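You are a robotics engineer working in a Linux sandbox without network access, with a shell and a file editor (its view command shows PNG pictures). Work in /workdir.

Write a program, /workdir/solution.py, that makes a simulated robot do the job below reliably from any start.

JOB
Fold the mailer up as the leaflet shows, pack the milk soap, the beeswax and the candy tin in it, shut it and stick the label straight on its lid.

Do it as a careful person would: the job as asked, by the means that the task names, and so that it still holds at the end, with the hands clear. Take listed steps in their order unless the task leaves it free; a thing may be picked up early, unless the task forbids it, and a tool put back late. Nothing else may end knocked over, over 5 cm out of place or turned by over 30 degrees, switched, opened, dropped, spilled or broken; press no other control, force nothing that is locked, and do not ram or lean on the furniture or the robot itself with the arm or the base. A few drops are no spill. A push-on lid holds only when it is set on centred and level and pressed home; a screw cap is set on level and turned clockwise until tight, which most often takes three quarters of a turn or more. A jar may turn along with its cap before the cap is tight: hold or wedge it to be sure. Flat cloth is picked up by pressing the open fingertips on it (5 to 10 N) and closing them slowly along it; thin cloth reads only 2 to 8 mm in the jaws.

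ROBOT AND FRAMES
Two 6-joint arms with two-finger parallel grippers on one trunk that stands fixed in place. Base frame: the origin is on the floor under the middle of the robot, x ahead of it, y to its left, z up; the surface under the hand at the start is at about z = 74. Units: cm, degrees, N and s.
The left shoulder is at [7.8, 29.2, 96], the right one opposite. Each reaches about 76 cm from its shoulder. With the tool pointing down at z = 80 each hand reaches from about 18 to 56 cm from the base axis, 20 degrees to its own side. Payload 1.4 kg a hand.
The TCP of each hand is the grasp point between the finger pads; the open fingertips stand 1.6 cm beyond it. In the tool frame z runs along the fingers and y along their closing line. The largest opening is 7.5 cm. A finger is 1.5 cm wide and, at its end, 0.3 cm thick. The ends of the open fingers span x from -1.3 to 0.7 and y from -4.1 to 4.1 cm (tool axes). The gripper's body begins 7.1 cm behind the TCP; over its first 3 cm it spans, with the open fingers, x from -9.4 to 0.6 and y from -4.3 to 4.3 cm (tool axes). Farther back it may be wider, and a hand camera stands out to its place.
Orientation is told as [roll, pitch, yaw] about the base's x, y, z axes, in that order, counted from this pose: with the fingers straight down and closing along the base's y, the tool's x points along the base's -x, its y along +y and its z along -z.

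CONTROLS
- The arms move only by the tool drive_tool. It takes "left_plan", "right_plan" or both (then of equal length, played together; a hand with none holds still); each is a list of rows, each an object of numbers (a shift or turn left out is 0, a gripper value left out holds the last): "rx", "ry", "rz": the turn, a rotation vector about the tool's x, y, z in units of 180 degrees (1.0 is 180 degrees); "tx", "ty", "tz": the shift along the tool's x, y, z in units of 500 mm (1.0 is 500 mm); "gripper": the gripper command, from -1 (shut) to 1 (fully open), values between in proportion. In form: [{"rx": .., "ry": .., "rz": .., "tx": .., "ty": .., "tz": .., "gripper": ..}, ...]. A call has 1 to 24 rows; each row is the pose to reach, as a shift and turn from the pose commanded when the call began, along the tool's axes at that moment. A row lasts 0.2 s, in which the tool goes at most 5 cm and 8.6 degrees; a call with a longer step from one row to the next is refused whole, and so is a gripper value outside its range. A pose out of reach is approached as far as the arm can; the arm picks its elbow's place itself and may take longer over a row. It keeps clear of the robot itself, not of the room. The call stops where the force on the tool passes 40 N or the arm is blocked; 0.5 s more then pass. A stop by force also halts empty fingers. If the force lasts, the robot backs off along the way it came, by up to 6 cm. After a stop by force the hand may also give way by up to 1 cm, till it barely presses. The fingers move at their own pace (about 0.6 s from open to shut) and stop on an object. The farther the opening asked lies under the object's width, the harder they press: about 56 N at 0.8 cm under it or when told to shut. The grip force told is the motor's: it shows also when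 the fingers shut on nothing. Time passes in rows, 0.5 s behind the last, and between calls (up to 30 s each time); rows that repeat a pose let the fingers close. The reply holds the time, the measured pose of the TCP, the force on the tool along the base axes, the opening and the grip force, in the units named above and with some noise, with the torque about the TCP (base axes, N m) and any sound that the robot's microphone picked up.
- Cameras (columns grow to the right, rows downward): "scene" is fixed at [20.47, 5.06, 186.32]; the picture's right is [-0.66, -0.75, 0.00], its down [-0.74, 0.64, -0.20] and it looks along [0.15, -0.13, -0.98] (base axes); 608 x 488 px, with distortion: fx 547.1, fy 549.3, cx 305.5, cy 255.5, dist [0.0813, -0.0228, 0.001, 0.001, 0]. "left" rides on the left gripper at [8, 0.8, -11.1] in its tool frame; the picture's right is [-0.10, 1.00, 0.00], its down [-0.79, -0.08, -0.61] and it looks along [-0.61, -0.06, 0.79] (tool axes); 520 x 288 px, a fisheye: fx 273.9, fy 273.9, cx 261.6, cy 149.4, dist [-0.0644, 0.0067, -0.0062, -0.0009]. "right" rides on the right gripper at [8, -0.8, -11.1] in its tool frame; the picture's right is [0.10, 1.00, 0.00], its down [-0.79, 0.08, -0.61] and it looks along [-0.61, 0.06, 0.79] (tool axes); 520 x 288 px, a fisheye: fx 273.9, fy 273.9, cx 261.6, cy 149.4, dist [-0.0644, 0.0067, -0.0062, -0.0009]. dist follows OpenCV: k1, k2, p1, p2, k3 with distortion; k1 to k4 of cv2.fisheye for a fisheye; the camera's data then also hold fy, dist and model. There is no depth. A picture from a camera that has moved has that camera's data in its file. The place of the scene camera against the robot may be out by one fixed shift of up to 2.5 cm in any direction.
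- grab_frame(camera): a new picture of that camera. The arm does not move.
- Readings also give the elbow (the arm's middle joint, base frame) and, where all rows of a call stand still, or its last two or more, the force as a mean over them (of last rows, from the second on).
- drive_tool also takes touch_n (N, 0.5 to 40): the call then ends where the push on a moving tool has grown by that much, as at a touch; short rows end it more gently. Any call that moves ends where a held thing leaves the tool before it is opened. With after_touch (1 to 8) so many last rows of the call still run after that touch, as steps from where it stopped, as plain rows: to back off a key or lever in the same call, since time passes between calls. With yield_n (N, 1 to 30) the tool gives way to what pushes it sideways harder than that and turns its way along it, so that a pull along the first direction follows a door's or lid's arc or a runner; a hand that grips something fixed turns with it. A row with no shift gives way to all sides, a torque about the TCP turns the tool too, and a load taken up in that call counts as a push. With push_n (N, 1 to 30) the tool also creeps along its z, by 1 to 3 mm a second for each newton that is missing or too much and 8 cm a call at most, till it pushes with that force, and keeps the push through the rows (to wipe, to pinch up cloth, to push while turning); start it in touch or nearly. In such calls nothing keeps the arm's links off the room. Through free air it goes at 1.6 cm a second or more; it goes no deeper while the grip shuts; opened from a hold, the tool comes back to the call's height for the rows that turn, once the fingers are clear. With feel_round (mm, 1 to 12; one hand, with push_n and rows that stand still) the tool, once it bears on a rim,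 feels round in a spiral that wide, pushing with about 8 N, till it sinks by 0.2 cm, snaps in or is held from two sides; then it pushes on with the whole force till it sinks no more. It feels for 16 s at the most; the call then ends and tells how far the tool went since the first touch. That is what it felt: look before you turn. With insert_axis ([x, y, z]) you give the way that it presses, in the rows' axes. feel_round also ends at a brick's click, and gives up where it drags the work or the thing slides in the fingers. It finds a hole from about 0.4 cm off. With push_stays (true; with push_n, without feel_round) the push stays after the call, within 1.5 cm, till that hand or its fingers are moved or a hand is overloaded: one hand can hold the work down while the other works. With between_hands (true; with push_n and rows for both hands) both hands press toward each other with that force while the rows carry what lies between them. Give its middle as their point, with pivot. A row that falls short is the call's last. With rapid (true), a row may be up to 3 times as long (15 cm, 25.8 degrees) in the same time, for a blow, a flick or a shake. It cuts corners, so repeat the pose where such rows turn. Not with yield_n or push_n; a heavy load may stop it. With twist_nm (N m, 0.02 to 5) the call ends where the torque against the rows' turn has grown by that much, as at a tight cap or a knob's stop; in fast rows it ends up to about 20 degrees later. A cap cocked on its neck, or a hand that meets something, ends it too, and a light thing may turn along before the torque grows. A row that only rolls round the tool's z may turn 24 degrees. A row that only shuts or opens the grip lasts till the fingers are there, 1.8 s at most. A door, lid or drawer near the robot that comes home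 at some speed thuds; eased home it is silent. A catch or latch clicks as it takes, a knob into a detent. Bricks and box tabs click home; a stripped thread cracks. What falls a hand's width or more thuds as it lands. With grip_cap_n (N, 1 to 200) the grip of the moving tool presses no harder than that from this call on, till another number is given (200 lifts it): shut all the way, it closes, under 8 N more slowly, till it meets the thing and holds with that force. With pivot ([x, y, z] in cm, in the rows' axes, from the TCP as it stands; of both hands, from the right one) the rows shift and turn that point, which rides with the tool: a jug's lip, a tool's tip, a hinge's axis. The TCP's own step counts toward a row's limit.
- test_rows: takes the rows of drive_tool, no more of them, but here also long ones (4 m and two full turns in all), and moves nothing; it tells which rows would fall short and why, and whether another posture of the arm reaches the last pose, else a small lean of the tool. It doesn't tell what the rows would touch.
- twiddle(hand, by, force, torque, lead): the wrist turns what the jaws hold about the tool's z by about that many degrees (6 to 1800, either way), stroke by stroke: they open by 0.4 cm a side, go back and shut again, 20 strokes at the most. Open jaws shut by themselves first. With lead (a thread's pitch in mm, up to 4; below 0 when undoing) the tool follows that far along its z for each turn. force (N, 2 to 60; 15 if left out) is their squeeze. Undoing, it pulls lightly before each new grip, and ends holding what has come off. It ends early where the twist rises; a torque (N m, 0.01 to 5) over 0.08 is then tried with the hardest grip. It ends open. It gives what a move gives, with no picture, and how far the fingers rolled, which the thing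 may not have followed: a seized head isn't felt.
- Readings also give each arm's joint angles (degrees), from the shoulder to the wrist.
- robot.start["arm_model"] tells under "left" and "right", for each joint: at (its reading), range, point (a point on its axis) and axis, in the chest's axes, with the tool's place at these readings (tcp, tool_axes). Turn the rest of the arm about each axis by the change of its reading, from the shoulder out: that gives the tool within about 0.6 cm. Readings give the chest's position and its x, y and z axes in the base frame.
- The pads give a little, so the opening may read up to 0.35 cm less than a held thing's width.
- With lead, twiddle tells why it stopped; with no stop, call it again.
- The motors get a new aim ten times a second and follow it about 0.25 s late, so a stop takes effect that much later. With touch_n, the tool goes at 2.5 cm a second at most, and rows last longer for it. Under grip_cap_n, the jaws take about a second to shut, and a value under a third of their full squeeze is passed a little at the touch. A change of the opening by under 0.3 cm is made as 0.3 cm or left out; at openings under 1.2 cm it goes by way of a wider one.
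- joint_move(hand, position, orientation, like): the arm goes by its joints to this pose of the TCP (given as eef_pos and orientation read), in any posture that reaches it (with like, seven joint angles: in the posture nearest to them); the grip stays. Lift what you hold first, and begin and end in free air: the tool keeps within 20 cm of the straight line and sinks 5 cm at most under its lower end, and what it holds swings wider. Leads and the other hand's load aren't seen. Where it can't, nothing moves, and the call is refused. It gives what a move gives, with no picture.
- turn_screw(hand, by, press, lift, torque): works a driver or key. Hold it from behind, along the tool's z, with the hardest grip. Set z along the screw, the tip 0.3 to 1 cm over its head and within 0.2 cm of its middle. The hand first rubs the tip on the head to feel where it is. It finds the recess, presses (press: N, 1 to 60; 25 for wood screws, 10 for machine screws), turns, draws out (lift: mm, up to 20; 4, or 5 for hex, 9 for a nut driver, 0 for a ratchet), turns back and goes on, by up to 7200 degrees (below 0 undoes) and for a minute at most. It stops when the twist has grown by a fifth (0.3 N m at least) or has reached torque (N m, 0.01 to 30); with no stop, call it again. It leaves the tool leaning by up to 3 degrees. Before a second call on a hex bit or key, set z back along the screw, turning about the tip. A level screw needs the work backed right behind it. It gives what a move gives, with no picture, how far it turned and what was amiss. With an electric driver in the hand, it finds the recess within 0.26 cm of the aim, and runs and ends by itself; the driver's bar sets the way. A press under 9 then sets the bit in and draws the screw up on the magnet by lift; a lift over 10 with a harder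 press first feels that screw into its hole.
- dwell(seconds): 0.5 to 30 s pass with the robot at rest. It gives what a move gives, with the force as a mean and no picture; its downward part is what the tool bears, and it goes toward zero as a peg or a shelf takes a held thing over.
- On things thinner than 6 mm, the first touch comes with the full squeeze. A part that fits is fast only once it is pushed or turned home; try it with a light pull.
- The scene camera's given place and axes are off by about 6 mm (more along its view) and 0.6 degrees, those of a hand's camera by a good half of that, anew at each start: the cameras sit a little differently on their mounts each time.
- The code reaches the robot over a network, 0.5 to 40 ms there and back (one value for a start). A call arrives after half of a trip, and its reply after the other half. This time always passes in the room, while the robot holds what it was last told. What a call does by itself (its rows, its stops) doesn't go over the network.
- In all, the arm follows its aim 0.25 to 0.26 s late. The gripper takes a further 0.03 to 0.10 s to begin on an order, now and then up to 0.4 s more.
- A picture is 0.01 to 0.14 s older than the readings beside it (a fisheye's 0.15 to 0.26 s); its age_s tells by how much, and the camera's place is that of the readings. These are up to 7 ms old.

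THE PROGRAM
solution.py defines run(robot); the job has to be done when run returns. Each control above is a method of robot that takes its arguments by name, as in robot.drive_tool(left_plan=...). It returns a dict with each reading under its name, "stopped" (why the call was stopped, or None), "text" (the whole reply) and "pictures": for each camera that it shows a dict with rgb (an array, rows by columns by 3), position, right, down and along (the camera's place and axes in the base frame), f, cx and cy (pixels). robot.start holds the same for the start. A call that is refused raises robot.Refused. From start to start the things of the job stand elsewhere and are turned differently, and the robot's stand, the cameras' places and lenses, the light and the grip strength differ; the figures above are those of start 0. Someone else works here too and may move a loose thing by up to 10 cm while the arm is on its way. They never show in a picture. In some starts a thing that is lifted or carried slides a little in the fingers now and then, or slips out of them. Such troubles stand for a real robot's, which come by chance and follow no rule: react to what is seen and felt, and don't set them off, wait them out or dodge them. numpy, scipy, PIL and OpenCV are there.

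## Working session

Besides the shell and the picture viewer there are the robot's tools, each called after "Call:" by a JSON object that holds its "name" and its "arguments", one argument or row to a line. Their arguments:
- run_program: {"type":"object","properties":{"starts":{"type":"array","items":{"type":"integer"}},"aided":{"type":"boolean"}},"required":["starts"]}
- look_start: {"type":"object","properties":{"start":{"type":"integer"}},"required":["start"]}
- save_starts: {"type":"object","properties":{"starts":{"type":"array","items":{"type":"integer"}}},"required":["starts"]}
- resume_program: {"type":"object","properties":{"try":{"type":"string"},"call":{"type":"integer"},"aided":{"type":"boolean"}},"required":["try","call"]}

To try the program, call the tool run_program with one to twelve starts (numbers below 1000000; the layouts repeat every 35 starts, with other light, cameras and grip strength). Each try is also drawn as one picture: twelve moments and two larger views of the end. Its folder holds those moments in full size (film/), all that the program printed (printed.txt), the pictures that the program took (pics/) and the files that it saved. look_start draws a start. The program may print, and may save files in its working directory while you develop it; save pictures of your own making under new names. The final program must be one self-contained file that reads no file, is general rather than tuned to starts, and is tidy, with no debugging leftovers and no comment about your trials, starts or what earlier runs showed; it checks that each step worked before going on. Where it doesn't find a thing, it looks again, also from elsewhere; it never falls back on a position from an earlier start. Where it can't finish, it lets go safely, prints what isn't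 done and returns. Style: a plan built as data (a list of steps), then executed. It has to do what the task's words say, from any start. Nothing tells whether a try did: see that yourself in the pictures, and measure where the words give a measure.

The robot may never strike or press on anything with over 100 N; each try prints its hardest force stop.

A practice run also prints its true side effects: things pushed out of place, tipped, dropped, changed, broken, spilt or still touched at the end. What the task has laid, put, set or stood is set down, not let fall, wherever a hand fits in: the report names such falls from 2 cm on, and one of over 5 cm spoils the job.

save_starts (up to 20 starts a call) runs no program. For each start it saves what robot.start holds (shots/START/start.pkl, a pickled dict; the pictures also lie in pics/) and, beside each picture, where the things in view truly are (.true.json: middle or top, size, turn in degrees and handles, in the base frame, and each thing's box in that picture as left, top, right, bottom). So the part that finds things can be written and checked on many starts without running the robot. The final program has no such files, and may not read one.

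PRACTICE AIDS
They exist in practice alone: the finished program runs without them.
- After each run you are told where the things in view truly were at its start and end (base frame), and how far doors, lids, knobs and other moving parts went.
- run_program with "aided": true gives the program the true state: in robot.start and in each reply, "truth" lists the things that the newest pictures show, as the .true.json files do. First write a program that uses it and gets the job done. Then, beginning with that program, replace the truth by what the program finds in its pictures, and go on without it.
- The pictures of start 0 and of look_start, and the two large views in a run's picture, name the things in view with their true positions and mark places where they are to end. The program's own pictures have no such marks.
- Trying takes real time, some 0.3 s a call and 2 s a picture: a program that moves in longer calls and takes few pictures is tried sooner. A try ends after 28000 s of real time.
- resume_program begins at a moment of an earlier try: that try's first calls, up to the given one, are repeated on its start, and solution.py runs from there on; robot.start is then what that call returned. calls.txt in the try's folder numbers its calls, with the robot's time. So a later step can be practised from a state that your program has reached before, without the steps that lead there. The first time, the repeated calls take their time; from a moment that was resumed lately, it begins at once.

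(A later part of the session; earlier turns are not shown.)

```bash
cd /workdir; cat src/70_robot.py src/80_job.py
```

```text
# ---------------------------------------------------------------- driving

ROW_KEYS = ('tx', 'ty', 'tz', 'rx', 'ry', 'rz', 'gripper')
ROWS_A_CALL, ROW_SHIFT, ROW_TURN = 24, 4.7, 8.1


class Rig:
    """The robot itself: turns tracks of goals into its rows, and its frames into Pictures."""

    def __init__(self, robot, arms):
        self.robot, self.arms, self.reply, self.heard = robot, arms, robot.start, ''
        self.scene_pose = camera_pose(robot.start['pictures']['scene'])
        self.sent, self.aimed, self.lag = {}, {}, {}
        for hand, arm in arms.items():
            tip, axes = self.reading(hand)
            position, view = camera_pose(robot.start['pictures'][hand])
            arm.seat, arm.seat_axes = (position - tip) @ axes, axes.T @ view
            self.adopt_reading(hand)

    def reading(self, hand):
        turn = Rotation.from_euler('xyz', self.reply[hand + '_orientation'], degrees=True)
        axes = turn.as_matrix() @ LEVEL
        return self.reply[hand + '_eef_pos'] + FINGERTIP * axes[:, 2], axes

    def opening(self, hand):
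        return self.reply[hand + '_grip_width']

    def joints(self, hand):
        return self.arms[hand].nominal_joints(*self.reading(hand))[0]

    def contact(self, hand):
        """Where the point of contact of the hand's last goal truly is."""
        tip, axes = self.arms[hand].posture(self.joints(hand))[:2]
        return tip + axes @ self.aimed[hand].offset

    def hull(self, hand):
        return self.arms[hand].hull(self.arms[hand].posture(self.joints(hand)), self.opening(hand))

    def adopt(self, hand, q):
        """Take these joint readings as the ones commanded."""
        width = self.aimed[hand].width if hand in self.aimed else self.opening(hand)
        self.aimed[hand] = Goal(*self.arms[hand].posture(q)[:2], width, ZERO, ZERO)
        self.sent[hand], self.lag[hand] = q, np.zeros(6)

    def adopt_reading(self, hand):
        self.adopt(hand, self.joints(hand))

    def call(self, control, **arguments):
        try:
            reply = getattr(self.robot, control)(**arguments)
        except self.robot.Refused as refusal:
            raise Trouble(f'the robot refused: {refusal}') from refusal
        self.reply = {**self.reply, **reply}
        self.heard += reply.get('heard') or ''
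        short = [line for line in reply['text'].splitlines()
                 if 'short by' in line or 'out of reach' in line]
        if reply['stopped'] or short:
            for hand in HANDS:
                self.adopt_reading(hand)
            raise Trouble(reply['stopped'] or short[0])
        return reply

    def synchronise(self, hand):
        """Rows count from the commanded pose, which is unknown at first and after a stop."""
        q = np.clip(self.sent[hand], JOINT_RANGE[0] + 2, JOINT_RANGE[1] - 2)
        tip, axes = self.arms[hand].nominal(q)[:2]
        orientation = Rotation.from_matrix(axes @ LEVEL).as_euler('xyz', degrees=True)
        self.call('joint_move', hand=hand, position=(tip - FINGERTIP * axes[:, 2]).tolist(),
                  orientation=orientation.tolist(), like=list(self.reply[hand + '_joint angles']))
        self.adopt(hand, q)

    def commands(self, hand, track):
        """The joint aims, from the present one on, that make the soft joints follow a track."""
        arm, goals, lags = self.arms[hand], stack([self.aimed[hand], *track]), [self.lag[hand]]
        q = arm.joints(goals)[0]
        for change in np.diff(q, axis=0):
            lags.append(np.clip(lags[-1] + 3 * change, -JOINT_FRICTION, JOINT_FRICTION))
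        self.aimed[hand], self.lag[hand] = track[-1], lags[-1]
        return np.r_[[self.sent[hand]], np.clip(q + arm.preload(q, goals) + lags, *JOINT_RANGE)[1:]]

    def tool_poses(self, hand, q):
        tip, axes = self.arms[hand].nominal(q)[:2]
        return tip - FINGERTIP * axes[..., 2], axes

    def follow(self, tracks, **options):
        """Play tracks of equal length, with as many rows between their goals as it takes."""
        aims, counts = {hand: self.commands(hand, track) for hand, track in tracks.items()}, []
        for hand, q in aims.items():
            tcp, axes = self.tool_poses(hand, q)
            counts += [norm(np.diff(tcp, axis=0)) / ROW_SHIFT, abs(np.diff(q, axis=0)).max(1) / 9,
                       norm(turn_between(axes[:-1], axes[1:])) / ROW_TURN]
        rows = [(k, share) for k, count in enumerate(np.max(counts, 0).astype(int) + 1)
                for share in np.arange(1, count + 1) / count]
        for first in range(0, len(rows), ROWS_A_CALL):
            index, share = map(np.array, zip(*rows[first:first + ROWS_A_CALL]))
            plans = {}
            for hand, q in aims.items():
                q = np.r_[[self.sent[hand]], q[index] + share[:, None] * (q[index + 1] - q[index])]
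                tcp, axes = self.tool_poses(hand, q)
                grip = np.clip([tracks[hand][k].width / 3.75 - 1 for k in index], -1, 1)
                values = np.c_[(tcp[1:] - tcp[0]) @ axes[0] / 50,
                               turn_between(axes[0], axes[1:]) / 180, grip]
                plans[hand + '_plan'] = [dict(zip(ROW_KEYS, row)) for row in values.tolist()]
                self.sent[hand] = q[-1]
            self.call('drive_tool', **plans, **options)

    def move(self, entry, site=None):
        """Play a Move whose goals are given in the frame of a site, or else of the room."""
        goals = {hand: [goal if site is None else placed_goal(site, goal) for goal in goals]
                 for hand, goals in entry.goals.items()}
        tracks = interpolate(self.aimed, goals, entry.step, entry.turn)
        self.follow({hand: track + entry.hold * track[-1:] for hand, track in tracks.items()},
                    **entry.options)

    def frame(self, camera):
        """A camera's frame and its true pose; for a hand's camera also the joint readings."""
        if camera == 'scene':
            return self.call('grab_frame', camera=camera)['pictures'][camera], self.scene_pose, None
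        self.call('dwell', seconds=0.6)
        data = self.call('grab_frame', camera=camera)['pictures'][camera]
        q = self.arms[camera].camera_joints(*camera_pose(data))
        return data, self.arms[camera].camera(q), q


# ---------------------------------------------------------------- the job

RESTING, STOWED = 45, 85   # how far an arm swings out: clear of the mailer, or of the whole table
BOX_LEANS = (30, 26, 34, 22, 38)
ANY_LEAN = range(0, 51, 5)


class Job:
    """What is known of the room, and the actions of the plan. Each action checks its result and
    raises Trouble if it is wanting; called again, it goes on from the state that it finds."""

    def __init__(self, robot):
        self.room = Room()
        self.rig = Rig(robot, self.room.arms)
        self.sights = {hand: [] for hand in HANDS}
        self.holder, self.carried, self.packed, self.clicked = None, None, [], []
        self.loose, self.tries, self.upset = (), 0, False

    # ------------------------------------------------------------ moving

    def travel(self, hand, goal):
        start = self.rig.aimed[hand]
        if norm(goal.point - start.point) + norm(turn_between(goal.axes, start.axes)) > 0.5:
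            self.rig.follow({hand: find_way(self.room, hand, start, goal, self.rig.hull(OTHER[hand]))})

    def park(self, hand, swing=RESTING):
        self.travel(hand, self.room.arms[hand].parked(swing, self.rig.aimed[hand].width))

    def rest(self):
        for hand in HANDS:
            if not (self.holder and self.holder.hand == hand):
                self.park(hand)

    def play(self, script, site):
        """Play a script that is written in the frame of a site (None: of the room)."""
        for entry in script:
            match entry:
                case Move():
                    self.rig.move(entry, site)
                case Travel(hand, None):
                    self.park(hand)
                case Travel(hand, goal):
                    self.travel(hand, goal if site is None else placed_goal(site, goal))
                case Scoop():
                    self.scoop(entry, site)
                case Wait(seconds):
                    self.rig.call('dwell', seconds=seconds)
                case Folded(angles):
                    self.room.place_mailer(self.room.site, {**self.room.angles, **angles})
                case Glance():
                    self.glance()
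                case Holding(hand, least, most) if not least <= self.rig.opening(hand) <= most:
                    raise Trouble(f'the {hand} hand is {self.rig.opening(hand)} cm open')

    def scoop(self, entry, site):
        """A pad that has lost the edge jumps ahead as the hand rolls back."""
        for _ in range(4):
            self.play(entry.bite, site)
            before = self.rig.contact(entry.hand)
            self.rig.move(entry.roll, site)
            if (self.rig.contact(entry.hand) - before) @ frame(site)[0] @ entry.ahead < 1.4:
                return
            self.rig.move(entry.undo, site)
        raise Trouble('the finger does not get under the card')

    def hold(self, holder):
        """Change to this hold on the mailer, or to none."""
        if self.holder is not holder:
            if self.holder:
                self.play(self.holder.leave, self.room.site)
                self.holder = None
            self.rest()
            if holder:
                self.play(holder.take, self.room.site)
                self.holder = holder

    def back_off(self):
        """After trouble: put down what is carried, open the fingers, draw back and park."""
        self.holder, self.upset = None, self.room.site is not None
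        for hand in HANDS:
            for action in (self.unload, self.draw_back, self.park, self.rig.synchronise):
                try:
                    action(hand)
                except Trouble as trouble:
                    print(f'Backing off the {hand} hand: {trouble}')

    def unload(self, hand):
        goal = pushing(self.rig.aimed[hand], ZERO)
        if hand == 'left' and self.carried in ITEMS:
            self.carried = None
            if self.rig.opening(hand) > 2:
                lowered = shifted(goal, UP * (TABLE + 0.9 - goal.point[2]))
                self.rig.move(move(hand, lowered, step=0.8, touch_n=20))

    def draw_back(self, hand):
        goal = pushing(self.rig.aimed[hand], ZERO)
        if goal.point[2] < TABLE + 22 and not (hand == 'right' and self.carried == 'label'):
            opened = goal._replace(width=min(self.rig.opening(hand) + 1.2, 7.5))
            self.rig.move(move(hand, goal, opened, hold=2))
            self.rig.move(move(hand, shifted(opened, UP - 6 * goal.axes[:, 2]), step=1.5))

    # ------------------------------------------------------------ looking

    def picture(self, camera):
        data, pose, _ = self.rig.frame(camera)
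        picture = Picture(data, *pose)
        picture.keep_to_table(self.room)
        return picture

    def look(self, picture=None):
        """Find the mailer and its loose creases anew; if it is not where it was, search for it."""
        room, picture = self.room, picture or self.picture('scene')
        found = locate_mailer([picture], room.site, room.angles, self.loose)
        if found[2] > 0.08:
            found = min(found, locate_mailer([picture], search_mailer(picture, room.site, room.angles),
                                             room.angles, self.loose), key=lambda state: state[2])
        if found[2] > 0.25:
            raise Trouble('the mailer does not look as it should')
        room.place_mailer(*found[:2])

    def glance(self):
        """Someone may have moved the mailer while the arm was on its way."""
        site, _, doubt = locate_mailer([self.picture('scene')], self.room.site, self.room.angles)
        if norm((site - self.room.site) / [1.2, 1.2, 5]) > 1 or doubt > 0.25:
            raise Trouble('the mailer has moved')

    def sighted(self, picture, name):
        room = self.room
        x, y = GRID[..., 0] - room.near, GRID[..., 1]
        where = (x > 0) & (x < 50) & (y > room.right) & (y < room.left) & (room.off_leaflet(GRID) > 1)
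        if name == 'label':
            return find_label(picture, where)
        return find_item(picture, name, where & (norm(GRID[..., :2] - room.site[:2]) > 9))

    def find(self, name, picture):
        """A thing's site from the scene camera's picture, or else from a hand's camera."""
        hand, site = 'right' if name == 'label' else 'left', self.sighted(picture, name)
        for x, y in product((12, 32), (38, 14)):
            if site is None:
                self.travel(hand, overlook(self.room, hand, [self.room.near + x, SIGN[hand] * y, TABLE]))
                site = self.sighted(self.picture(hand), name)
        if site is None:
            raise Trouble(f'the {name} is nowhere to be seen')
        return site

    def find_items(self):
        """Find the mailer and the items that are still on the table."""
        self.park('left', STOWED + 20 * (self.tries % 2))
        picture = self.picture('scene')
        self.look(picture)
        self.room.items = {name: self.find(name, picture) for name in ITEMS if name not in self.packed}

    def take_stock(self):
        """After trouble: see how things stand. An item that slipped may have landed in the box."""
        self.park('left', STOWED)
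        picture = self.picture('scene')
        self.look(picture)
        self.packed += [name for name in ITEMS if name not in self.packed and len(self.clicked) == 2
                        and shows_in_box(picture, name, self.room.site)]
        self.room.items = {name: self.find(name, picture) for name in ITEMS if name not in self.packed}
        self.upset = False

    def survey(self):
        room, rig = self.room, self.rig
        for hand in HANDS:
            rig.synchronise(hand)
        for hand in sorted(HANDS, key=lambda hand: -SIGN[hand] * rig.aimed[hand].point[1]):
            self.park(hand, STOWED + (0, 20, -20)[self.tries % 3])
        data = rig.frame('scene')[0]
        picture = Picture(data, *camera_pose(data))
        find_table(picture, room)
        picture.keep_to_table(room)
        site, rig.scene_pose, agreeing = seat_scene_camera(picture, find_blank(picture)[0])
        if agreeing < 80:
            raise Trouble('the blank is not to be seen')
        room.place_mailer(site, FLAT)
        picture = Picture(data, *rig.scene_pose)
        find_table(picture, room)
        find_leaflet(picture, room, site)
        room.label = self.find('label', picture)
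        room.items = {name: self.find(name, picture) for name in ITEMS}

    def calibrate(self, views):
        """Learn how each arm's readings are off from its camera's views of the flat blank."""
        for hand, arm in self.room.arms.items():
            site, sights = self.room.site, []
            middle = at_site(site, 5 * X[None])[0]
            for goal in choose_views(self.room, hand, middle, views + self.tries,
                                     [sight.q for sight in self.sights[hand]]):
                self.travel(hand, goal)
                data, pose, q = self.rig.frame(hand)
                sights.append(sight_of_blank(data, pose, q, self.room))
            self.park(hand)
            self.look()
            if norm((self.room.site - site) / [0.5, 0.5, 1.5]) > 1:
                raise Trouble('the blank has moved')
            self.sights[hand] += filter(None, sights)
            if len(self.sights[hand]) < 3 or calibrate(arm, self.sights[hand]) < 0.7 * len(self.sights[hand]):
                self.sights[hand] = []
                raise Trouble(f'the views of the {hand} hand do not agree')
            self.rig.adopt(hand, self.rig.sent[hand])

    # ------------------------------------------------------------ folding

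    def bring(self, facing, scripts):
        """Take the mailer to where the hands can play these scripts, and clear the items away."""
        room, rows, enough = self.room, [row for script in scripts for row in moments(script)], 0.4
        self.loose = ()
        for _ in range(6):
            if min(room.slack(rows, room.site).min(), room.mailer_slack(room.site[None])[0]) >= enough:
                return self.clear_way(rows, [room.site], [])
            notches = [] if room.angles else [pair[::way] for pair in NOTCHES for way in (1, -1)]
            grips = [partial(in_notches, room.arms, pair, out=1) for pair in notches] or [
                lambda sites, hand=hand: {hand: placed_goal(sites, wall_grip(hand))} for hand in HANDS]
            routes = Routes(room, grips)
            target, slack = choose_site(room, rows, facing, routes)
            enough = min(slack - 0.6, 0.0)
            if slack < -1.2:
                raise Trouble('there is no room for the next folds')
            legs = routes.legs(target)
            self.clear_way(rows, np.concatenate([sites for _, sites in legs]),
                           [pair for grip, sites in legs for pair in grips[grip](sites).items()])
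            grip, sites = legs[0]
            if notches:
                self.play(slide_blank(room.arms, notches[grip], sites), None)
                room.place_mailer(sites[-1], room.angles)
            else:
                self.hold(WALL_HOLD[HANDS[grip]])
                self.play(carry(HANDS[grip], sites), None)
                room.place_mailer(sites[-1], room.angles)
            self.rest()
            self.look()
        raise Trouble('the mailer does not get to its place')

    def fold(self, holder, script, least):
        """Play a script under a hold, unless its creases already stand at their `least` angles."""
        def wanting():
            return [name for name, angle in least.items() if self.room.angles.get(name, 0) < angle]

        if wanting():
            self.hold(holder)
            if holder and not self.rig.aimed[holder.hand].force.any():
                self.play(holder.bear, self.room.site)
            self.loose = tuple({*least, 'front', 'back'})
            self.play(script, self.room.site)
            self.rest()
            self.look()
            if wanting():
                raise Trouble(f'the {wanting()[0]} stands at only {self.room.angles[wanting()[0]]:.0f} degrees')

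    def click(self, hand):
        """Press a rolled wall till its tabs are heard to click home."""
        if hand not in self.clicked:
            self.hold(None)
            self.look()
            self.play(click_side_wall(hand), self.room.site)
            self.rest()
            self.loose = ('back', hand + ' outer')
            self.look()
            if 'click' not in self.rig.heard:
                raise Trouble(f'the {hand} wall did not click')
            self.clicked.append(hand)
            self.rig.heard = ''

    # ------------------------------------------------------------ the items

    def clear_way(self, rows, sites, tracks):
        """Move the items that lie where the mailer or the hands will pass, or behind the mailer."""
        room = self.room
        tracks = tracks + [(hand, placed_goal(sites[-1], stack([row[hand] for row in rows if hand in row])))
                           for hand in HANDS]
        card = at_site(sites, surface_points(room.angles, 3.0)).reshape(-1, 3)
        behind = GRID[::4, ::4][GRID[::4, ::4, 1] < sites[-1][1] + 14]
        busy = KDTree(np.r_[trodden(room, tracks), card[card[:, 2] < TABLE + 3], behind][:, :2])
        for _ in range(2 * len(room.items)):
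            names = [name for name, site in room.items.items()
                     if busy.query(site[:2])[0] < ITEMS[name].length / 2 + 1.5
                     and norm(choose_parking(room, name, 30, busy) - site) > 0]
            if not names:
                return
            self.hold(None)
            self.relocate(min(names, key=lambda name: choose_grip(room, name, ANY_LEAN) is None), busy)

    def take(self, name, site, lean):
        """Pick up an item, checking its place from just above it."""
        item = ITEMS[name]
        self.play([Travel('left', item_grip(item, lean, 8))], site)
        seen = self.sighted(self.picture('left'), name)
        if seen is None:
            seen = self.sighted(self.picture('scene'), name)
        if seen is not None:
            change = np.r_[seen[:2] - site[:2], (item.length != item.width) * wrap(seen[2] - site[2], 180)]
            if norm(change / [3, 3, 25]) > 1:
                raise Trouble(f'the {name} has moved')
            site = site + change
        self.carried = name
        del self.room.items[name]
        self.play(pick_up(item, lean, 15 + 8 * self.tries), site)

    def relocate(self, name, busy):
        """Put an item where it is out of the way and easy to take; a far one is drawn nearer."""
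        room, item = self.room, ITEMS[name]
        grip = choose_grip(room, name, ANY_LEAN)
        if grip:
            parking = choose_parking(room, name, grip[1], busy)
            self.take(name, *grip)
            self.play(set_down(item, grip[1]), parking)
            self.carried, room.items[name] = None, parking
        else:
            site = np.r_[room.items[name][:2], bearing(room.items[name] - room.arms['left'].shoulder)]
            scripts = [rake(item, *way) for way in product((25, 35, 45, 55, 62), (1, -1))]
            self.play(max(scripts, key=lambda script: min(room.slack(moments(script), site).min(), 0.3)), site)
        self.find_items()

    def pack(self, name):
        room = self.room
        self.hold(None)
        self.find_items()
        if name in self.packed:
            return
        for _ in range(3):
            grip = choose_grip(room, name, BOX_LEANS)
            if grip:
                break
            self.relocate(name, room.surroundings())
        else:
            raise Trouble(f'the {name} is out of reach')
        self.take(name, *grip)
        self.play(put_in(ITEMS[name], grip[1]), room.site)
        self.carried = None
        self.packed.append(name)

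    # ------------------------------------------------------------ lid and label

    def shut(self):
        self.find_items()
        self.fold(None, CLOSING, {'lid': 80})

    def stick_label(self):
        room = self.room
        self.loose = ()
        self.park('right', STOWED)
        picture = self.picture('scene')
        self.look(picture)
        if self.carried != 'label':
            room.label = self.find('label', picture)
        laying = {side: max((lay_label(pitch, side) for pitch in (35, 30, 42)),
                            key=lambda script: min(room.slack(moments(script), room.site).min(), 0.2))
                  for side in (-1, 1)}
        ways = list(product((50, 42, 58, 34, 66, 74), (-1, 1), (8, 4, 1)))
        lay_slack = {side: room.slack(moments(script), room.site).min() for side, script in laying.items()}
        pitch, side, pull = max(ways, key=lambda way: min(
            room.slack(moments(peel_label(*way)), room.label, PAST_FINGERS).min(), lay_slack[way[1]], 0.3))
        approach, *peel = peel_label(pitch, side, pull)
        self.play([approach], room.label)
        seen = self.sighted(self.picture('right'), 'label')
        if seen is not None:
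            change = np.r_[seen[:2] - room.label[:2], wrap(seen[2] - room.label[2], 180)]
            if norm(change / [2, 2, 12]) > 1:
                raise Trouble('the label has moved')
            room.label = room.label + change
        self.play(peel, room.label)
        self.carried = 'label'
        self.play(laying[side], room.site)
        self.carried = None

    def press_label(self):
        self.rest()
        self.look()
        self.play(press_label(), self.room.site)
        self.rest()
        self.look()


# ---------------------------------------------------------------- the plan

# `action` is a method of Job; after a failure the plan goes on from so many steps `back`.
Step = namedtuple('Step', 'name action arguments back', defaults=((), 0))
TRIES = 5

BASE_HOLD = base_hold()
WALL_HOLD = {hand: wall_hold(hand) for hand in HANDS}
END_WALLS = [lift_front_wall(), BASE_HOLD.bear + lift_back_wall() + fold_back_wall(),
             fold_front_wall()]
CLOSING = fold_wings() + fold_tuck() + shut_lid()


def side_steps(hand):
    holder = WALL_HOLD[OTHER[hand]]
    ears, back, lift, roll = scripts = [write(hand) for write in (
        fold_ears, right_back_wall, lift_side_wall, roll_side_wall)]
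    return [
        Step(f'place the mailer for its {hand} side', Job.bring,
             (0, [sum(scripts, holder.take + holder.bear), click_side_wall(hand)])),
        Step(f'fold the {hand} ears in', Job.fold,
             (holder, ears, {hand + ' front ear': 45, hand + ' back ear': 45})),
        Step('stand the back wall upright', Job.fold, (holder, back, {'back': 80})),
        Step(f'lift the {hand} wall', Job.fold, (holder, lift, {hand + ' outer': 25})),
        Step(f'roll the {hand} wall over the ears', Job.fold,
             (holder, roll, {hand + ' outer': 80, hand + ' top': 45}), back=2),
        Step(f'click the {hand} wall home', Job.click, (hand,), back=1)]


PLAN = [
    Step('find the blank, the items and the label', Job.survey),
    Step('calibrate the arms', Job.calibrate, (4,)),
    Step('turn the blank across the table', Job.bring, (90, END_WALLS)),
    Step('calibrate the arms again', Job.calibrate, (5,)),
    Step('lift the front wall', Job.fold, (None, lift_front_wall(), {'front': 12})),
    Step('lift the back wall', Job.fold, (BASE_HOLD, lift_back_wall(), {'back': 30})),
    Step('fold the back wall up', Job.fold, (BASE_HOLD, fold_back_wall(), {'back': 75})),
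    Step('fold the front wall up', Job.fold, (None, fold_front_wall(), {'front': 72})),
    *side_steps('right'),
    *side_steps('left'),
    Step('place the box for closing', Job.bring, (0, [CLOSING, lay_label(35, -1) + press_label()])),
    *[Step(f'pack the {name}', Job.pack, (name,)) for name in ITEMS],
    Step('shut the lid with its wings and flap inside', Job.shut),
    Step('stick the label on the lid', Job.stick_label),
    Step('press the label down', Job.press_label)]


def run(robot):
    job, failures, index = Job(robot), Counter(), 0
    while index < len(PLAN) and failures[index] < TRIES:
        step, job.tries = PLAN[index], failures[index]
        try:
            if job.upset:
                job.take_stock()
            step.action(job, *step.arguments)
            index += 1
        except Trouble as trouble:
            print(f'Trouble in "{step.name}": {trouble}')
            failures[index] += 1
            job.back_off()
            if failures[index] < TRIES:
                index -= step.back
    if index < len(PLAN):
        print('Not done:', '; '.join(step.name for step in PLAN[index:]))
    else:
        print('The mailer is folded, packed, shut and labelled.')
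```

```bash
cd /workdir; cat src/60_vision.py; cat tools/dbg.py tools/build.py
```

```text
# ---------------------------------------------------------------- seeing

CELL = 0.5
GRID = np.stack(np.meshgrid(np.arange(10, 100, CELL), np.arange(-80, 80, CELL), [TABLE],
                            indexing='ij'), -1)[:, :, 0]
Shape = namedtuple('Shape', 'points tangents normals')
RIMS = [trace_outline(panel.outline, 0.8) for panel in PANELS.values()]
RIM_POINTS, RIM_TANGENTS, RIM_CORNERS = map(np.concatenate, zip(*RIMS))
RIM_PANEL = np.repeat(np.arange(len(RIMS)), [len(rim[0]) for rim in RIMS])
RIM_SPLITS = np.flatnonzero(np.diff(RIM_PANEL)) + 1


def ramp(value, zero, one):
    return np.clip((value - zero) / (one - zero), 0, 1)


def mailer_shape(site, angles):
    placed, (turn, origin) = fold_panels(angles), frame(site)
    axes, shifts = map(np.array, zip(*[placed[name] for name in PANELS]))
    axes, shifts = (turn @ axes)[RIM_PANEL], (shifts @ turn.T + origin)[RIM_PANEL]
    return Shape(apply(axes, RIM_POINTS) + shifts, apply(axes, RIM_TANGENTS), axes[..., 2])


def camera_pose(data):
    axes = np.stack([data['right'], data['down'], data['along']], -1)
    return np.array(data['position'], float), Rotation.from_matrix(axes).as_matrix()


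class Picture:
    """A picture with its camera's pose. Colours are log ratios against the table's green, so
    that the light and the camera's cast drop out: `red` and `blue` to green, and `light`."""

    def __init__(self, data, position, axes):
        self.lens, self.position, self.axes = data, position, axes
        rgb = cv2.GaussianBlur(data['rgb'].astype(np.float32), (0, 0), 0.8) + 4
        red, green, blue = np.moveaxis(np.log(rgb), -1, 0)
        tones = np.stack([red - green, blue - green, green], -1)
        table = self.table_tone(tones)
        self.red, self.blue, self.light = np.moveaxis(tones - table, -1, 0)
        self.warmth = rgb[..., 0] - np.exp(table[0] - table[1] + 0.28) * rgb[..., 2]
        lit, grey = ramp(self.light, -1.3, -0.9), ramp(self.red + self.blue, 0.12, 0.2)
        brown = self.red - self.blue
        self.green = lit * (1 - grey) * ramp(self.red, 0.16, 0.1) * ramp(self.blue, -0.26, -0.18)
        self.white = grey * ramp(self.light, 0.08, 0.2) * ramp(self.blue, -0.13, -0.07)
        self.card = lit * ramp(brown, 0.28, 0.38) * ramp(self.blue, -0.04, -0.1)
        self.evidence = self.card - self.green - 0.3 * self.white

    def table_tone(self, tones):
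        seen = self.sample(tones, GRID[30:130:3, 60:-60:3], np.nan).reshape(-1, 3)
        seen = seen[(seen[:, 0] < 0) & (seen[:, 2] > 3.2)]
        if len(seen) < 20:
            raise Trouble('the table is not in view')
        tone = np.median(seen[seen[:, 0] <= np.percentile(seen[:, 0], 60)], 0)
        for _ in range(4):
            near = norm((seen - tone) / [0.08, 0.08, 0.5])
            tone = np.median(seen[near <= max(1.2, near.min())], 0)
        return tone

    def project(self, points):
        x, y, z = np.moveaxis((points - self.position) @ self.axes, -1, 0)
        lens, k = self.lens, self.lens['dist']
        if lens['model'] == 'fisheye':
            radius = np.hypot(x, y) + 1e-9
            angle = np.arctan2(radius, z)
            scale = angle / radius * np.polyval([*k[3::-1], 1], np.minimum(angle, 1.25) ** 2)
            u, v = x * scale, y * scale
        else:
            x, y = x / z, y / z
            r2 = np.minimum(x * x + y * y, 1)
            scale = np.polyval([k[4], k[1], k[0], 1], r2) + 2 * (k[2] * y + k[3] * x)
            u, v = x * scale + k[3] * r2, y * scale + k[2] * r2
        return np.stack([lens['f'] * u + lens['cx'], lens['fy'] * v + lens['cy']], -1)

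    @staticmethod
    def at_pixels(image, pixels, outside=0.0):
        return cv2.remap(image.astype(np.float32, copy=False), pixels.astype(np.float32), None,
                         cv2.INTER_LINEAR, borderValue=[outside] * 4)

    def sample(self, image, points, outside=0.0):
        return self.at_pixels(image, self.project(points), outside)

    def mask(self, polygons):
        mask = np.zeros(self.red.shape, np.uint8)
        for pixels in polygons:
            cv2.fillPoly(mask, [np.round(pixels * 16).astype(np.int32)], 1, shift=4)
        return mask

    def keep_to_table(self, room):
        """The floor has the colour of card, so what lies beyond the table's rim says nothing."""
        rim = trace_outline([(room.near + 0.5, room.right), (110, room.right), (110, room.left),
                             (room.near + 0.5, room.left)], 3.0)[0] + TABLE * UP
        self.evidence *= self.mask([self.project(rim)])

    def silhouette(self, shape):
        return self.mask(np.split(self.project(shape.points), RIM_SPLITS))

    def overlap(self, shape):
        return float(np.sum(self.evidence, where=self.silhouette(shape) > 0))

    def edges(self, shape, reach):
        """Pair the shape's outline with the card's edges found within so many pixels of it:
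        rim indices, shifts onto the card's face, the edges' pixels and their normals."""
        pixels, mask = self.project(shape.points), self.silhouette(shape)
        normals = unit(self.project(shape.points + 0.1 * shape.tangents) - pixels) @ [[0, 1], [-1, 0]]
        behind, before = self.at_pixels(mask, pixels[:, None] + [[-3], [3]] * normals[:, None]).T
        index = np.flatnonzero((abs(behind - before) > 0.8) & ~RIM_CORNERS)
        if not len(index):
            return index, np.zeros((0, 3)), np.zeros((0, 2)), np.zeros((0, 2))
        normals = normals[index] * np.sign(behind - before)[index, None]
        lift = shape.normals[index] * CARD / 2
        moved = self.project(shape.points[index] + lift) - pixels[index]
        outward = np.sign(dot(moved, normals))[:, None]
        pixels, offsets = pixels[index] + outward * moved, np.arange(-reach - 3, reach + 3.1, 0.5)
        lines = pixels[:, None] + offsets[:, None] * normals[:, None]
        warmth, evidence = self.at_pixels(self.warmth, lines), self.at_pixels(self.evidence, lines)
        drop = warmth[:, 3:-7] - warmth[:, 7:-3]
        a, b, c, offsets = drop[:, :-2], drop[:, 1:-1], drop[:, 2:], offsets[6:-6]
        peak = (b > 6) & (b > a) & (b >= c) & (evidence[:, :-12] > 0.5) & (evidence[:, 12:] < -0.2)
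        best = np.arange(len(b)), np.argmax(b * peak * (1 - 0.3 * abs(offsets) / reach), 1)
        a, b, c, good = a[best], b[best], c[best], peak[best]
        found = offsets[best[1]] + 0.25 * (a - c) / np.minimum(a - 2 * b + c, -1e-6)
        return (index[good], (outward * lift)[good], (pixels + found[:, None] * normals)[good],
                normals[good])


def align(pictures, shape_of, prior, reaches, start=None):
    """Fit the parameters of a shape to the edges in the pictures. Gives them, their information
    and how many points of the outline lie on an edge."""
    x = np.zeros(len(prior)) if start is None else start
    for reach in reaches:
        pairs = [picture.edges(shape_of(x), reach) for picture in pictures]

        def misses(x):
            points = shape_of(x).points
            return np.concatenate([dot(picture.project(points[index] + lift) - pixels, normals)
                                   for picture, (index, lift, pixels, normals)
                                   in zip(pictures, pairs)])

        x, information = fit(misses, prior, max(0.7, reach / 4), x, 2)
    return x, information, int(np.sum(abs(misses(x)) < 1.2))


def locate_mailer(pictures, site, angles, free=()):
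    """The mailer's site, the angles of the `free` creases, and the share of its silhouette that
    the pictures gainsay. The search starts from what is expected."""
    def state(x):
        return site + x[:3], {**angles, **{name: angles.get(name, 0) + change
                                           for name, change in zip(free, x[3:])}}

    def score(x):
        shape = mailer_shape(*state(x))
        return sum(picture.overlap(shape) for picture in pictures) - 0.3 * abs(x[3:]).sum()

    x = climb(score, np.zeros(3 + len(free)), [2, 2, 4] + len(free) * [0], 3)[0]
    for k, name in 2 * list(enumerate(free, 3)):
        trials = np.tile(x, (10, 1))
        trials[1:, k] = np.arange(0, 121, 15) - angles.get(name, 0)
        x = max(trials, key=score)
    x = climb(score, x, [1, 1, 2] + len(free) * [8], 3)[0]
    settled = x.copy()
    x = settled + align(pictures, lambda change: mailer_shape(*state(settled + change)),
                        [0.5, 0.5, 1.5] + len(free) * [2.0], (4, 3, 2))[0]
    shape = mailer_shape(*state(x))
    inside = np.concatenate([picture.evidence[cv2.erode(picture.silhouette(shape), None) > 0]
                             for picture in pictures])
    return *state(x), (np.sum(inside < -0.5) + 50) / (np.sum(abs(inside) > 0.5) + 50)


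def search_mailer(picture, site, angles):
    """The likeliest site of a mailer that has been pushed or turned a good way."""
    changes = product(range(-12, 13, 4), range(-12, 13, 4), range(-40, 41, 20))
    return site + max(changes, key=lambda change: picture.overlap(mailer_shape(site + change, angles)))


def resect(picture, site, prior):
    """The shift and turn, about the site, that take the flat blank to where the picture shows
    it; their information; and the number of edge points that agree."""
    flat, centre = mailer_shape(site, FLAT), frame(site)[1]

    def shape_of(x):
        turn = rot(x[3:])
        return Shape((flat.points - centre) @ turn.T + centre + x[:3], flat.tangents @ turn.T,
                     flat.normals @ turn.T)

    x = climb(lambda x: picture.overlap(shape_of(x)), np.zeros(6), [2, 2, 1, 0, 0, 4], 3)[0]
    return align([picture], shape_of, prior, (12, 8, 5, 3, 3), x)


def seat_scene_camera(picture, site):
    """The blank's site, and the pose of the fixed camera set right by the blank's known size.
    What this camera then shows is the room's frame; the arms are calibrated to it."""
    x, _, agreeing = resect(picture, site, [5, 5, 2.5, 0.4, 0.4, 10])
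    site = site + x[[0, 1, 5]]
    centre, back = frame(site)[1], rot(np.r_[x[3:5], 0]).T
    return site, (back @ (picture.position - centre - x[2] * UP) + centre, back @ picture.axes), agreeing


def best_placement(evidence, outlines, bearings, margin=0.0):
    """The site at which outlines cover the most evidence, given on the grid, and its mean there
    less that in a margin round them."""
    size = int((max(norm(np.array(outline)).max() for outline in outlines) + margin) / CELL) + 2
    best = -np.inf, None
    for angle in bearings:
        inside = np.zeros((2 * size + 1,) * 2, np.float32)
        for outline in outlines:
            cells = np.array(outline) @ rot(angle * UP)[:2, :2].T / CELL + size
            cv2.fillPoly(inside, [np.round(cells[:, ::-1] * 16).astype(np.int32)], 1, shift=4)
        around = cv2.dilate(inside, None, iterations=int(margin / CELL)) - inside
        stencil = inside / inside.sum() - around / max(around.sum(), 1)
        scores = cv2.filter2D(evidence, -1, stencil, borderType=cv2.BORDER_CONSTANT)
        cell = np.unravel_index(scores.argmax(), scores.shape)
        best = max(best, (scores[cell], (*GRID[cell][:2], angle)), key=lambda pair: pair[0])
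    return np.array(best[1]), best[0]


def find_blank(picture):
    outlines = [panel.outline for panel in PANELS.values()]
    return best_placement(picture.sample(picture.evidence, GRID), outlines, range(-180, 180, 5))


def find_table(picture, room):
    green = ndimage.binary_opening(picture.sample(picture.green, GRID) > 0.5, np.ones((3, 3)))
    rows, columns = (np.flatnonzero(green.sum(axis) * CELL > 8) for axis in (1, 0))
    if not (len(rows) and len(columns)):
        raise Trouble('the table is not in view')
    room.near, (room.right, room.left) = GRID[rows[0], 0, 0], GRID[0, columns[[0, -1]], 1]


def find_leaflet(picture, room, blank):
    """The leaflet is the largest pale patch at the back of the table; fit a line to its foot."""
    covered = cv2.dilate(picture.silhouette(mailer_shape(blank, FLAT)), None, iterations=4)
    pale = picture.sample((1 - picture.green) * (picture.light > 0) * (1 - covered), GRID) > 0.5
    pale &= (abs(GRID[..., 0] - room.near - 49) < 11) & (abs(GRID[..., 1]) < 45)
    patches, count = ndimage.label(ndimage.binary_opening(pale, np.ones((2, 5))))
    if count:
        patch = patches == 1 + np.bincount(patches.ravel())[1:].argmax()
        x, y = np.where(patch, GRID[..., 0], np.inf).min(0), GRID[0, :, 1]
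        x, y = x[x < x.min() + 8] - CELL / 2, y[x < x.min() + 8]
        line = fit(lambda k: np.median(x) + k[0] + k[1] * (y - y.mean()) - x, [5, 1], 0.4)[0]
        room.leaflet = np.array([np.median(x) + line[0], y.mean(), line[1]])


def footprint(length, width):
    """The outline of a thing that is round where length and width are the same."""
    if length == width:
        return heading(np.arange(0, 360, 20.0))[:, :2] * length / 2
    return np.array([(1, 1), (1, -1), (-1, -1), (-1, 1)]) * [length / 2, width / 2]


def fit_face(evidences, outline, heights, site):
    """Refine the site of a thing by its outline at these heights in (picture, evidence) pairs."""
    rim = trace_outline(outline, 1.5)[0]
    points = np.concatenate([rim + height * UP for height in heights])

    def score(site):
        total = 0.0
        for picture, evidence in evidences:
            hull = cv2.convexHull(picture.project(at_site(site, points)).astype(np.float32))
            total += np.sum(evidence, where=picture.mask([hull[:, 0]]) > 0)
        return total

    return climb(score, site, [0.8, 0.8, 8], 5)[0]


def item_colour(picture, name, table_light):
    red, blue = picture.red, picture.blue
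    if name == 'candy tin':
        return ramp(red + blue, 0.42, 0.52) * ramp(red, 0.28, 0.38) * ramp(picture.light, -1.8, -1.4)
    if name == 'beeswax':
        return ramp(blue, -0.36, -0.46) * ramp(red + blue, 0, -0.1)
    return picture.green * ramp(picture.light - table_light, 0.12, 0.25)


def find_item(picture, name, where):
    """The site of an item within the cells `where` of the grid, or None."""
    item = ITEMS[name]
    top, outline = GRID + item.height * UP, footprint(item.length, item.width)
    light = picture.sample(picture.light * picture.green, top)
    background = cv2.medianBlur(np.uint8(np.clip(128 + 100 * light, 0, 255)), 35) / 100 - 1.28
    colour = picture.sample(item_colour(picture, name, -np.inf), top) * where
    if name == 'milk soap':
        colour *= ramp(light - background, 0.12, 0.25)
    else:
        colour = cv2.morphologyEx(colour, cv2.MORPH_CLOSE, np.ones((9, 9), np.uint8))
    bearings = [0] if item.length == item.width else range(-90, 90, 10)
    site, score = best_placement(colour, [outline], bearings, 1.0)
    if score < 0.35:
        return None
    cell = np.unravel_index(norm(GRID[..., :2] - site[:2]).argmin(), where.shape)
    own = item_colour(picture, name, background[cell])
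    evidence = 2 * own - np.maximum(own, picture.green + picture.card)
    heights = [item.height] if name == 'milk soap' else [0.3, item.height]
    return fit_face([(picture, evidence)], outline, heights, site)


def shows_in_box(picture, name, site):
    floor = at_site(site, np.array(list(product(np.arange(-5, 5.1, CELL), np.arange(-8, 8.1, CELL), [1.8]))))
    return picture.sample(item_colour(picture, name, -np.inf), floor[None]).sum() * CELL ** 2 > 4


def find_label(picture, where):
    """The site of the label on its dark feeder, its x pointing from the free end to the feeder."""
    top, outline = GRID + FEEDER_SIZE[2] * UP, footprint(*LABEL_SIZE)
    white = cv2.morphologyEx(picture.sample(picture.white, top), cv2.MORPH_CLOSE, np.ones((4, 4)))
    dark = picture.sample(ramp(picture.light, -0.3, -0.6), top)
    beside_dark = cv2.blur(dark, (25, 25)) > 0.12
    site, score = best_placement(white * (where & beside_dark), [outline], range(-90, 90, 10), 1.5)
    if score < 0.45:
        return None
    evidence = 2 * ramp(picture.light, -0.1, 0.3) * (1 - picture.green) - 1
    site = fit_face([(picture, evidence)], outline, [FEEDER_SIZE[2]], site)
    ends = at_site(site, np.array([[(k * 7, y, FEEDER_SIZE[2]) for y in range(-4, 5)]
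                                   for k in (1, -1)]))
    ahead, behind = picture.sample(picture.light, ends).mean(1)
    return site if ahead < behind else site + [0, 0, 180]


# A hand camera's sight of the flat blank: the joint readings, the blank's place and turn in the
# camera's axes, its middle in the room, and the weights of a miss.
Sight = namedtuple('Sight', 'q place turn centre weights')
ERROR_SPREAD = [1.5, 2, 2, 4, 2, 4, 1.5, 1.5, 1, 1, 1] + 3 * [0.5] + 3 * [0.4]


def sight_of_blank(data, pose, q, room):
    picture = Picture(data, *pose)
    picture.keep_to_table(room)
    x, information, agreeing = resect(picture, room.site, 3 * [3] + 3 * [6])
    if agreeing < 50:
        return None
    centre = frame(room.site)[1]
    spread = np.linalg.inv(information) + np.diag(3 * [0.1 ** 2] + 3 * [0.2 ** 2])
    return Sight(q, (centre + x[:3] - picture.position) @ picture.axes, picture.axes.T @ rot(x[3:]),
                 centre, np.linalg.inv(np.linalg.cholesky(spread)))


def calibrate(arm, sights):
    """Set the arm's error from its sights; gives how many of them bear it out."""
    q, place, turn, centre, weights = map(np.array, zip(*sights))

    def misses(error):
        position, axes = arm.camera(q, error)
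        return apply(weights, np.c_[position + apply(axes, place) - centre,
                                    turn_between(np.eye(3), axes @ turn)])

    for scale in (np.inf, 6, 2.5):
        arm.error = fit(lambda error: misses(error).ravel(), ERROR_SPREAD, scale, arm.error, 3)[0]
    return int(np.sum(norm(misses(arm.error)) < 5))
import pickle, time, sys, traceback
np.set_printoptions(precision=1, suppress=True, linewidth=200)
_G = globals(); STOP = _G.get('STOP', 99); TRIES = _G.get('TR', TRIES); FROM = _G.get('FROM')
TN = {'front wall': 'front', 'back wall': 'back', 'lid': 'lid', 'tuck flap': 'tuck'}
for _s in HANDS:
    for _a, _b in (('front ear', 'front ear'), ('back ear', 'back ear'), ('outer wall', 'outer'), ('wall top', 'top'), ('inner wall', 'inner'), ('lid wing', 'wing')): TN[_s + ' ' + _a] = _s + ' ' + _b
short = lambda k: k[0].upper() + ''.join(w[0] for w in k.split()[1:]) if ' ' in k else k
class D: things = {}; ang = {}; calls = 0; log = []; trace = []; job = None; pic = None; states = {}
def tr(*a): D.trace.append('%4.0f #%d ' % (D.job.rig.reply['time'], D.calls) + ' '.join(map(str, a)))
def pr(*a): tr(*a); print(D.trace[-1])
def tsite(n, d=90):
    t = D.things.get(n); return np.array([*t['centre'][:2], wrap(t['yaw'] + d)]) if t else np.zeros(3)
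def angs(a): return ' '.join('%s %.0f' % (short(k), v) for k, v in sorted(a.items()) if abs(v) > 2.5)
def state(): return 'M%s t%s %s' % (tsite('mailer'), D.things.get('mailer', {}).get('tilt'), angs(D.ang)) if D.things else ''
def thing(n):
    t = D.things.get(n)
    if not t: return ''
    m = tsite('mailer'); return '%s inM %s yaw %.0f tilt %s' % (n, (np.array(t['centre']) - frame(m)[1]) @ frame(m)[0], wrap(t['yaw'] + 90 * (n == 'label') - m[2], 180), t['tilt'])
class Spy:
    def __init__(s, r): s.r = r; s.start = r.start; s.Refused = r.Refused
    def __getattr__(s, n):
        def f(**a):
            rep = getattr(s.r, n)(**a); D.calls += 1
            for t in rep.get('truth', []):
                D.things[t['name']] = t
                if 'now' in t and t['name'][7:] in TN: D.ang[TN[t['name'][7:]]] = t['now']
            if rep.get('heard'): tr('HEARD', rep['heard'])
            if n == 'grab_frame': D.pic = (D.calls, a['camera'], {k: v for k, v in rep['pictures'][a['camera']].items() if k != 'rgb'})
            return rep
        return f
def snapshot(j):
    r, g = j.room, j.rig; plain = lambda x: tuple(x)
    return dict(room={k: getattr(r, k) for k in ('near', 'right', 'left', 'leaflet', 'label', 'items', 'site', 'angles')}, arms={h: (a.error, a.seat, a.seat_axes) for h, a in r.arms.items()},
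                rig=dict(scene_pose=g.scene_pose, sent=g.sent, lag=g.lag, heard=g.heard), aimed={h: tuple(x) for h, x in g.aimed.items()},
                job={k: v for k, v in vars(j).items() if k not in ('room', 'rig', 'holder', 'sights')}, sights={h: [tuple(x) for x in v] for h, v in j.sights.items()},
                holder=j.holder and ('base' if j.holder is BASE_HOLD else j.holder.hand), calls=D.calls)
def note(kind, **k):
    D.log.append(pickle.loads(pickle.dumps(dict(kind=kind, pic=D.pic, things=D.things, ang=D.ang, state={a: b for a, b in snapshot(D.job).items() if a != 'sights'}, **k))))
def save():
    open('trace.txt', 'w').write('\n'.join(D.trace) + '\n'); pickle.dump((D.log, D.states), open('log.pkl', 'wb'))
_move = Rig.move
def _m(s, entry, site=None):
    try: _move(s, entry, site)
    finally:
        Q = frame(D.job.room.site)[0]; o = []
        for h in entry.goals: o.append('%s %s err%s F%s w%s' % (h[0], (s.aimed[h].point - frame(D.job.room.site)[1]) @ Q, (s.contact(h) - s.aimed[h].point) @ Q, (np.array(s.reply[h + '_contact_force']) @ Q).round().astype(int), s.opening(h)))
        tr('  ', *o, '|', state(), thing(D.job.carried))
Rig.move = _m
_Job = Job
class Job(_Job):
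    def __init__(s, robot):
        if FROM: robot.start = {**robot.start, 'pictures': {c: dict(position=[0, 0, 0], right=X, down=Y, along=UP) for c in ('scene', *HANDS)}}
        super().__init__(robot); D.job = s
        if FROM:
            S = FROM[1]; vars(s.room).update(S['room']); s.room.place_mailer(s.room.site, s.room.angles); vars(s.rig).update(S['rig']); vars(s).update(S['job']); D.calls = S['calls']
            for h, a in s.room.arms.items(): a.error, a.seat, a.seat_axes = S['arms'][h]; s.rig.aimed[h] = Goal(*S['aimed'][h]); s.sights[h] = [Sight(*x) for x in S['sights'][h]]
            s.holder = {None: None, 'base': BASE_HOLD, **WALL_HOLD}[S['holder']]
    def travel(s, hand, goal):
        n = D.calls; super().travel(hand, goal)
        if D.calls > n: tr('   travel', hand[0], goal.point, '|', state())
    def look(s, *a, **k):
        before = s.room.site, s.room.angles
        try: super().look(*a, **k)
        finally: note('look', before=before); tr(' LOOK', s.room.site, angs({k: s.room.angles.get(k, 0) for k in s.loose}), '| d', np.r_[s.room.site[:2] - tsite('mailer')[:2], wrap(s.room.site[2] - tsite('mailer')[2])], state())
    def glance(s):
        try: super().glance()
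        finally: note('glance')
    def sighted(s, picture, name):
        r = super().sighted(picture, name); note('sighted', name=name, found=r, pose=(picture.position, picture.axes))
        t = tsite(name, 90 * (name == 'label')); tr(' SEEN', name, D.pic[1], r, '' if r is None else 'd %s' % np.r_[r[:2] - t[:2], wrap(r[2] - t[2], 180)]); return r
    def back_off(s):
        pr('TROUBLE', sys.exc_info()[1], '|', state()); s.rig.robot.grab_frame(camera='scene'); super().back_off()
_cal = calibrate
def calibrate(arm, sights):
    n = _cal(arm, sights); tr(' CAL', n, len(sights), arm.error); return n
_cs = choose_site
def choose_site(*a):
    r = _cs(*a); tr(' SITE', r[0], round(r[1], 2)); return r
def _wrap(i, st):
    def act(job, *a):
        D.states[i, D.calls] = pickle.dumps(snapshot(job)); tr('STEP', i, st.name); save(); st.action(job, *a)
    return st._replace(action=act)
PLAN = [_wrap(i, p) for i, p in enumerate(PLAN)][FROM[0] if FROM else 0:STOP]
_run = run
def run(robot):
    try: _run(Spy(robot))
    except Exception: print(traceback.format_exc()[-900:]); tr(traceback.format_exc())
    finally: pr('END', state(), *[thing(n) for n in (*ITEMS, 'label') if STOP > 24]); save()
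import glob,sys
s=''.join(open(f).read() for f in sorted(glob.glob('/workdir/src/[0-9]*.py'))).rstrip()+'\n'
if len(sys.argv)>1: s+='\n\n'+'\n'.join(sys.argv[2:])+'\n'+open('/workdir/tools/dbg.py').read()
open('/workdir/solution.py','w').write(s); compile(s,'s','exec'); print(len(s.splitlines()),'lines')
```

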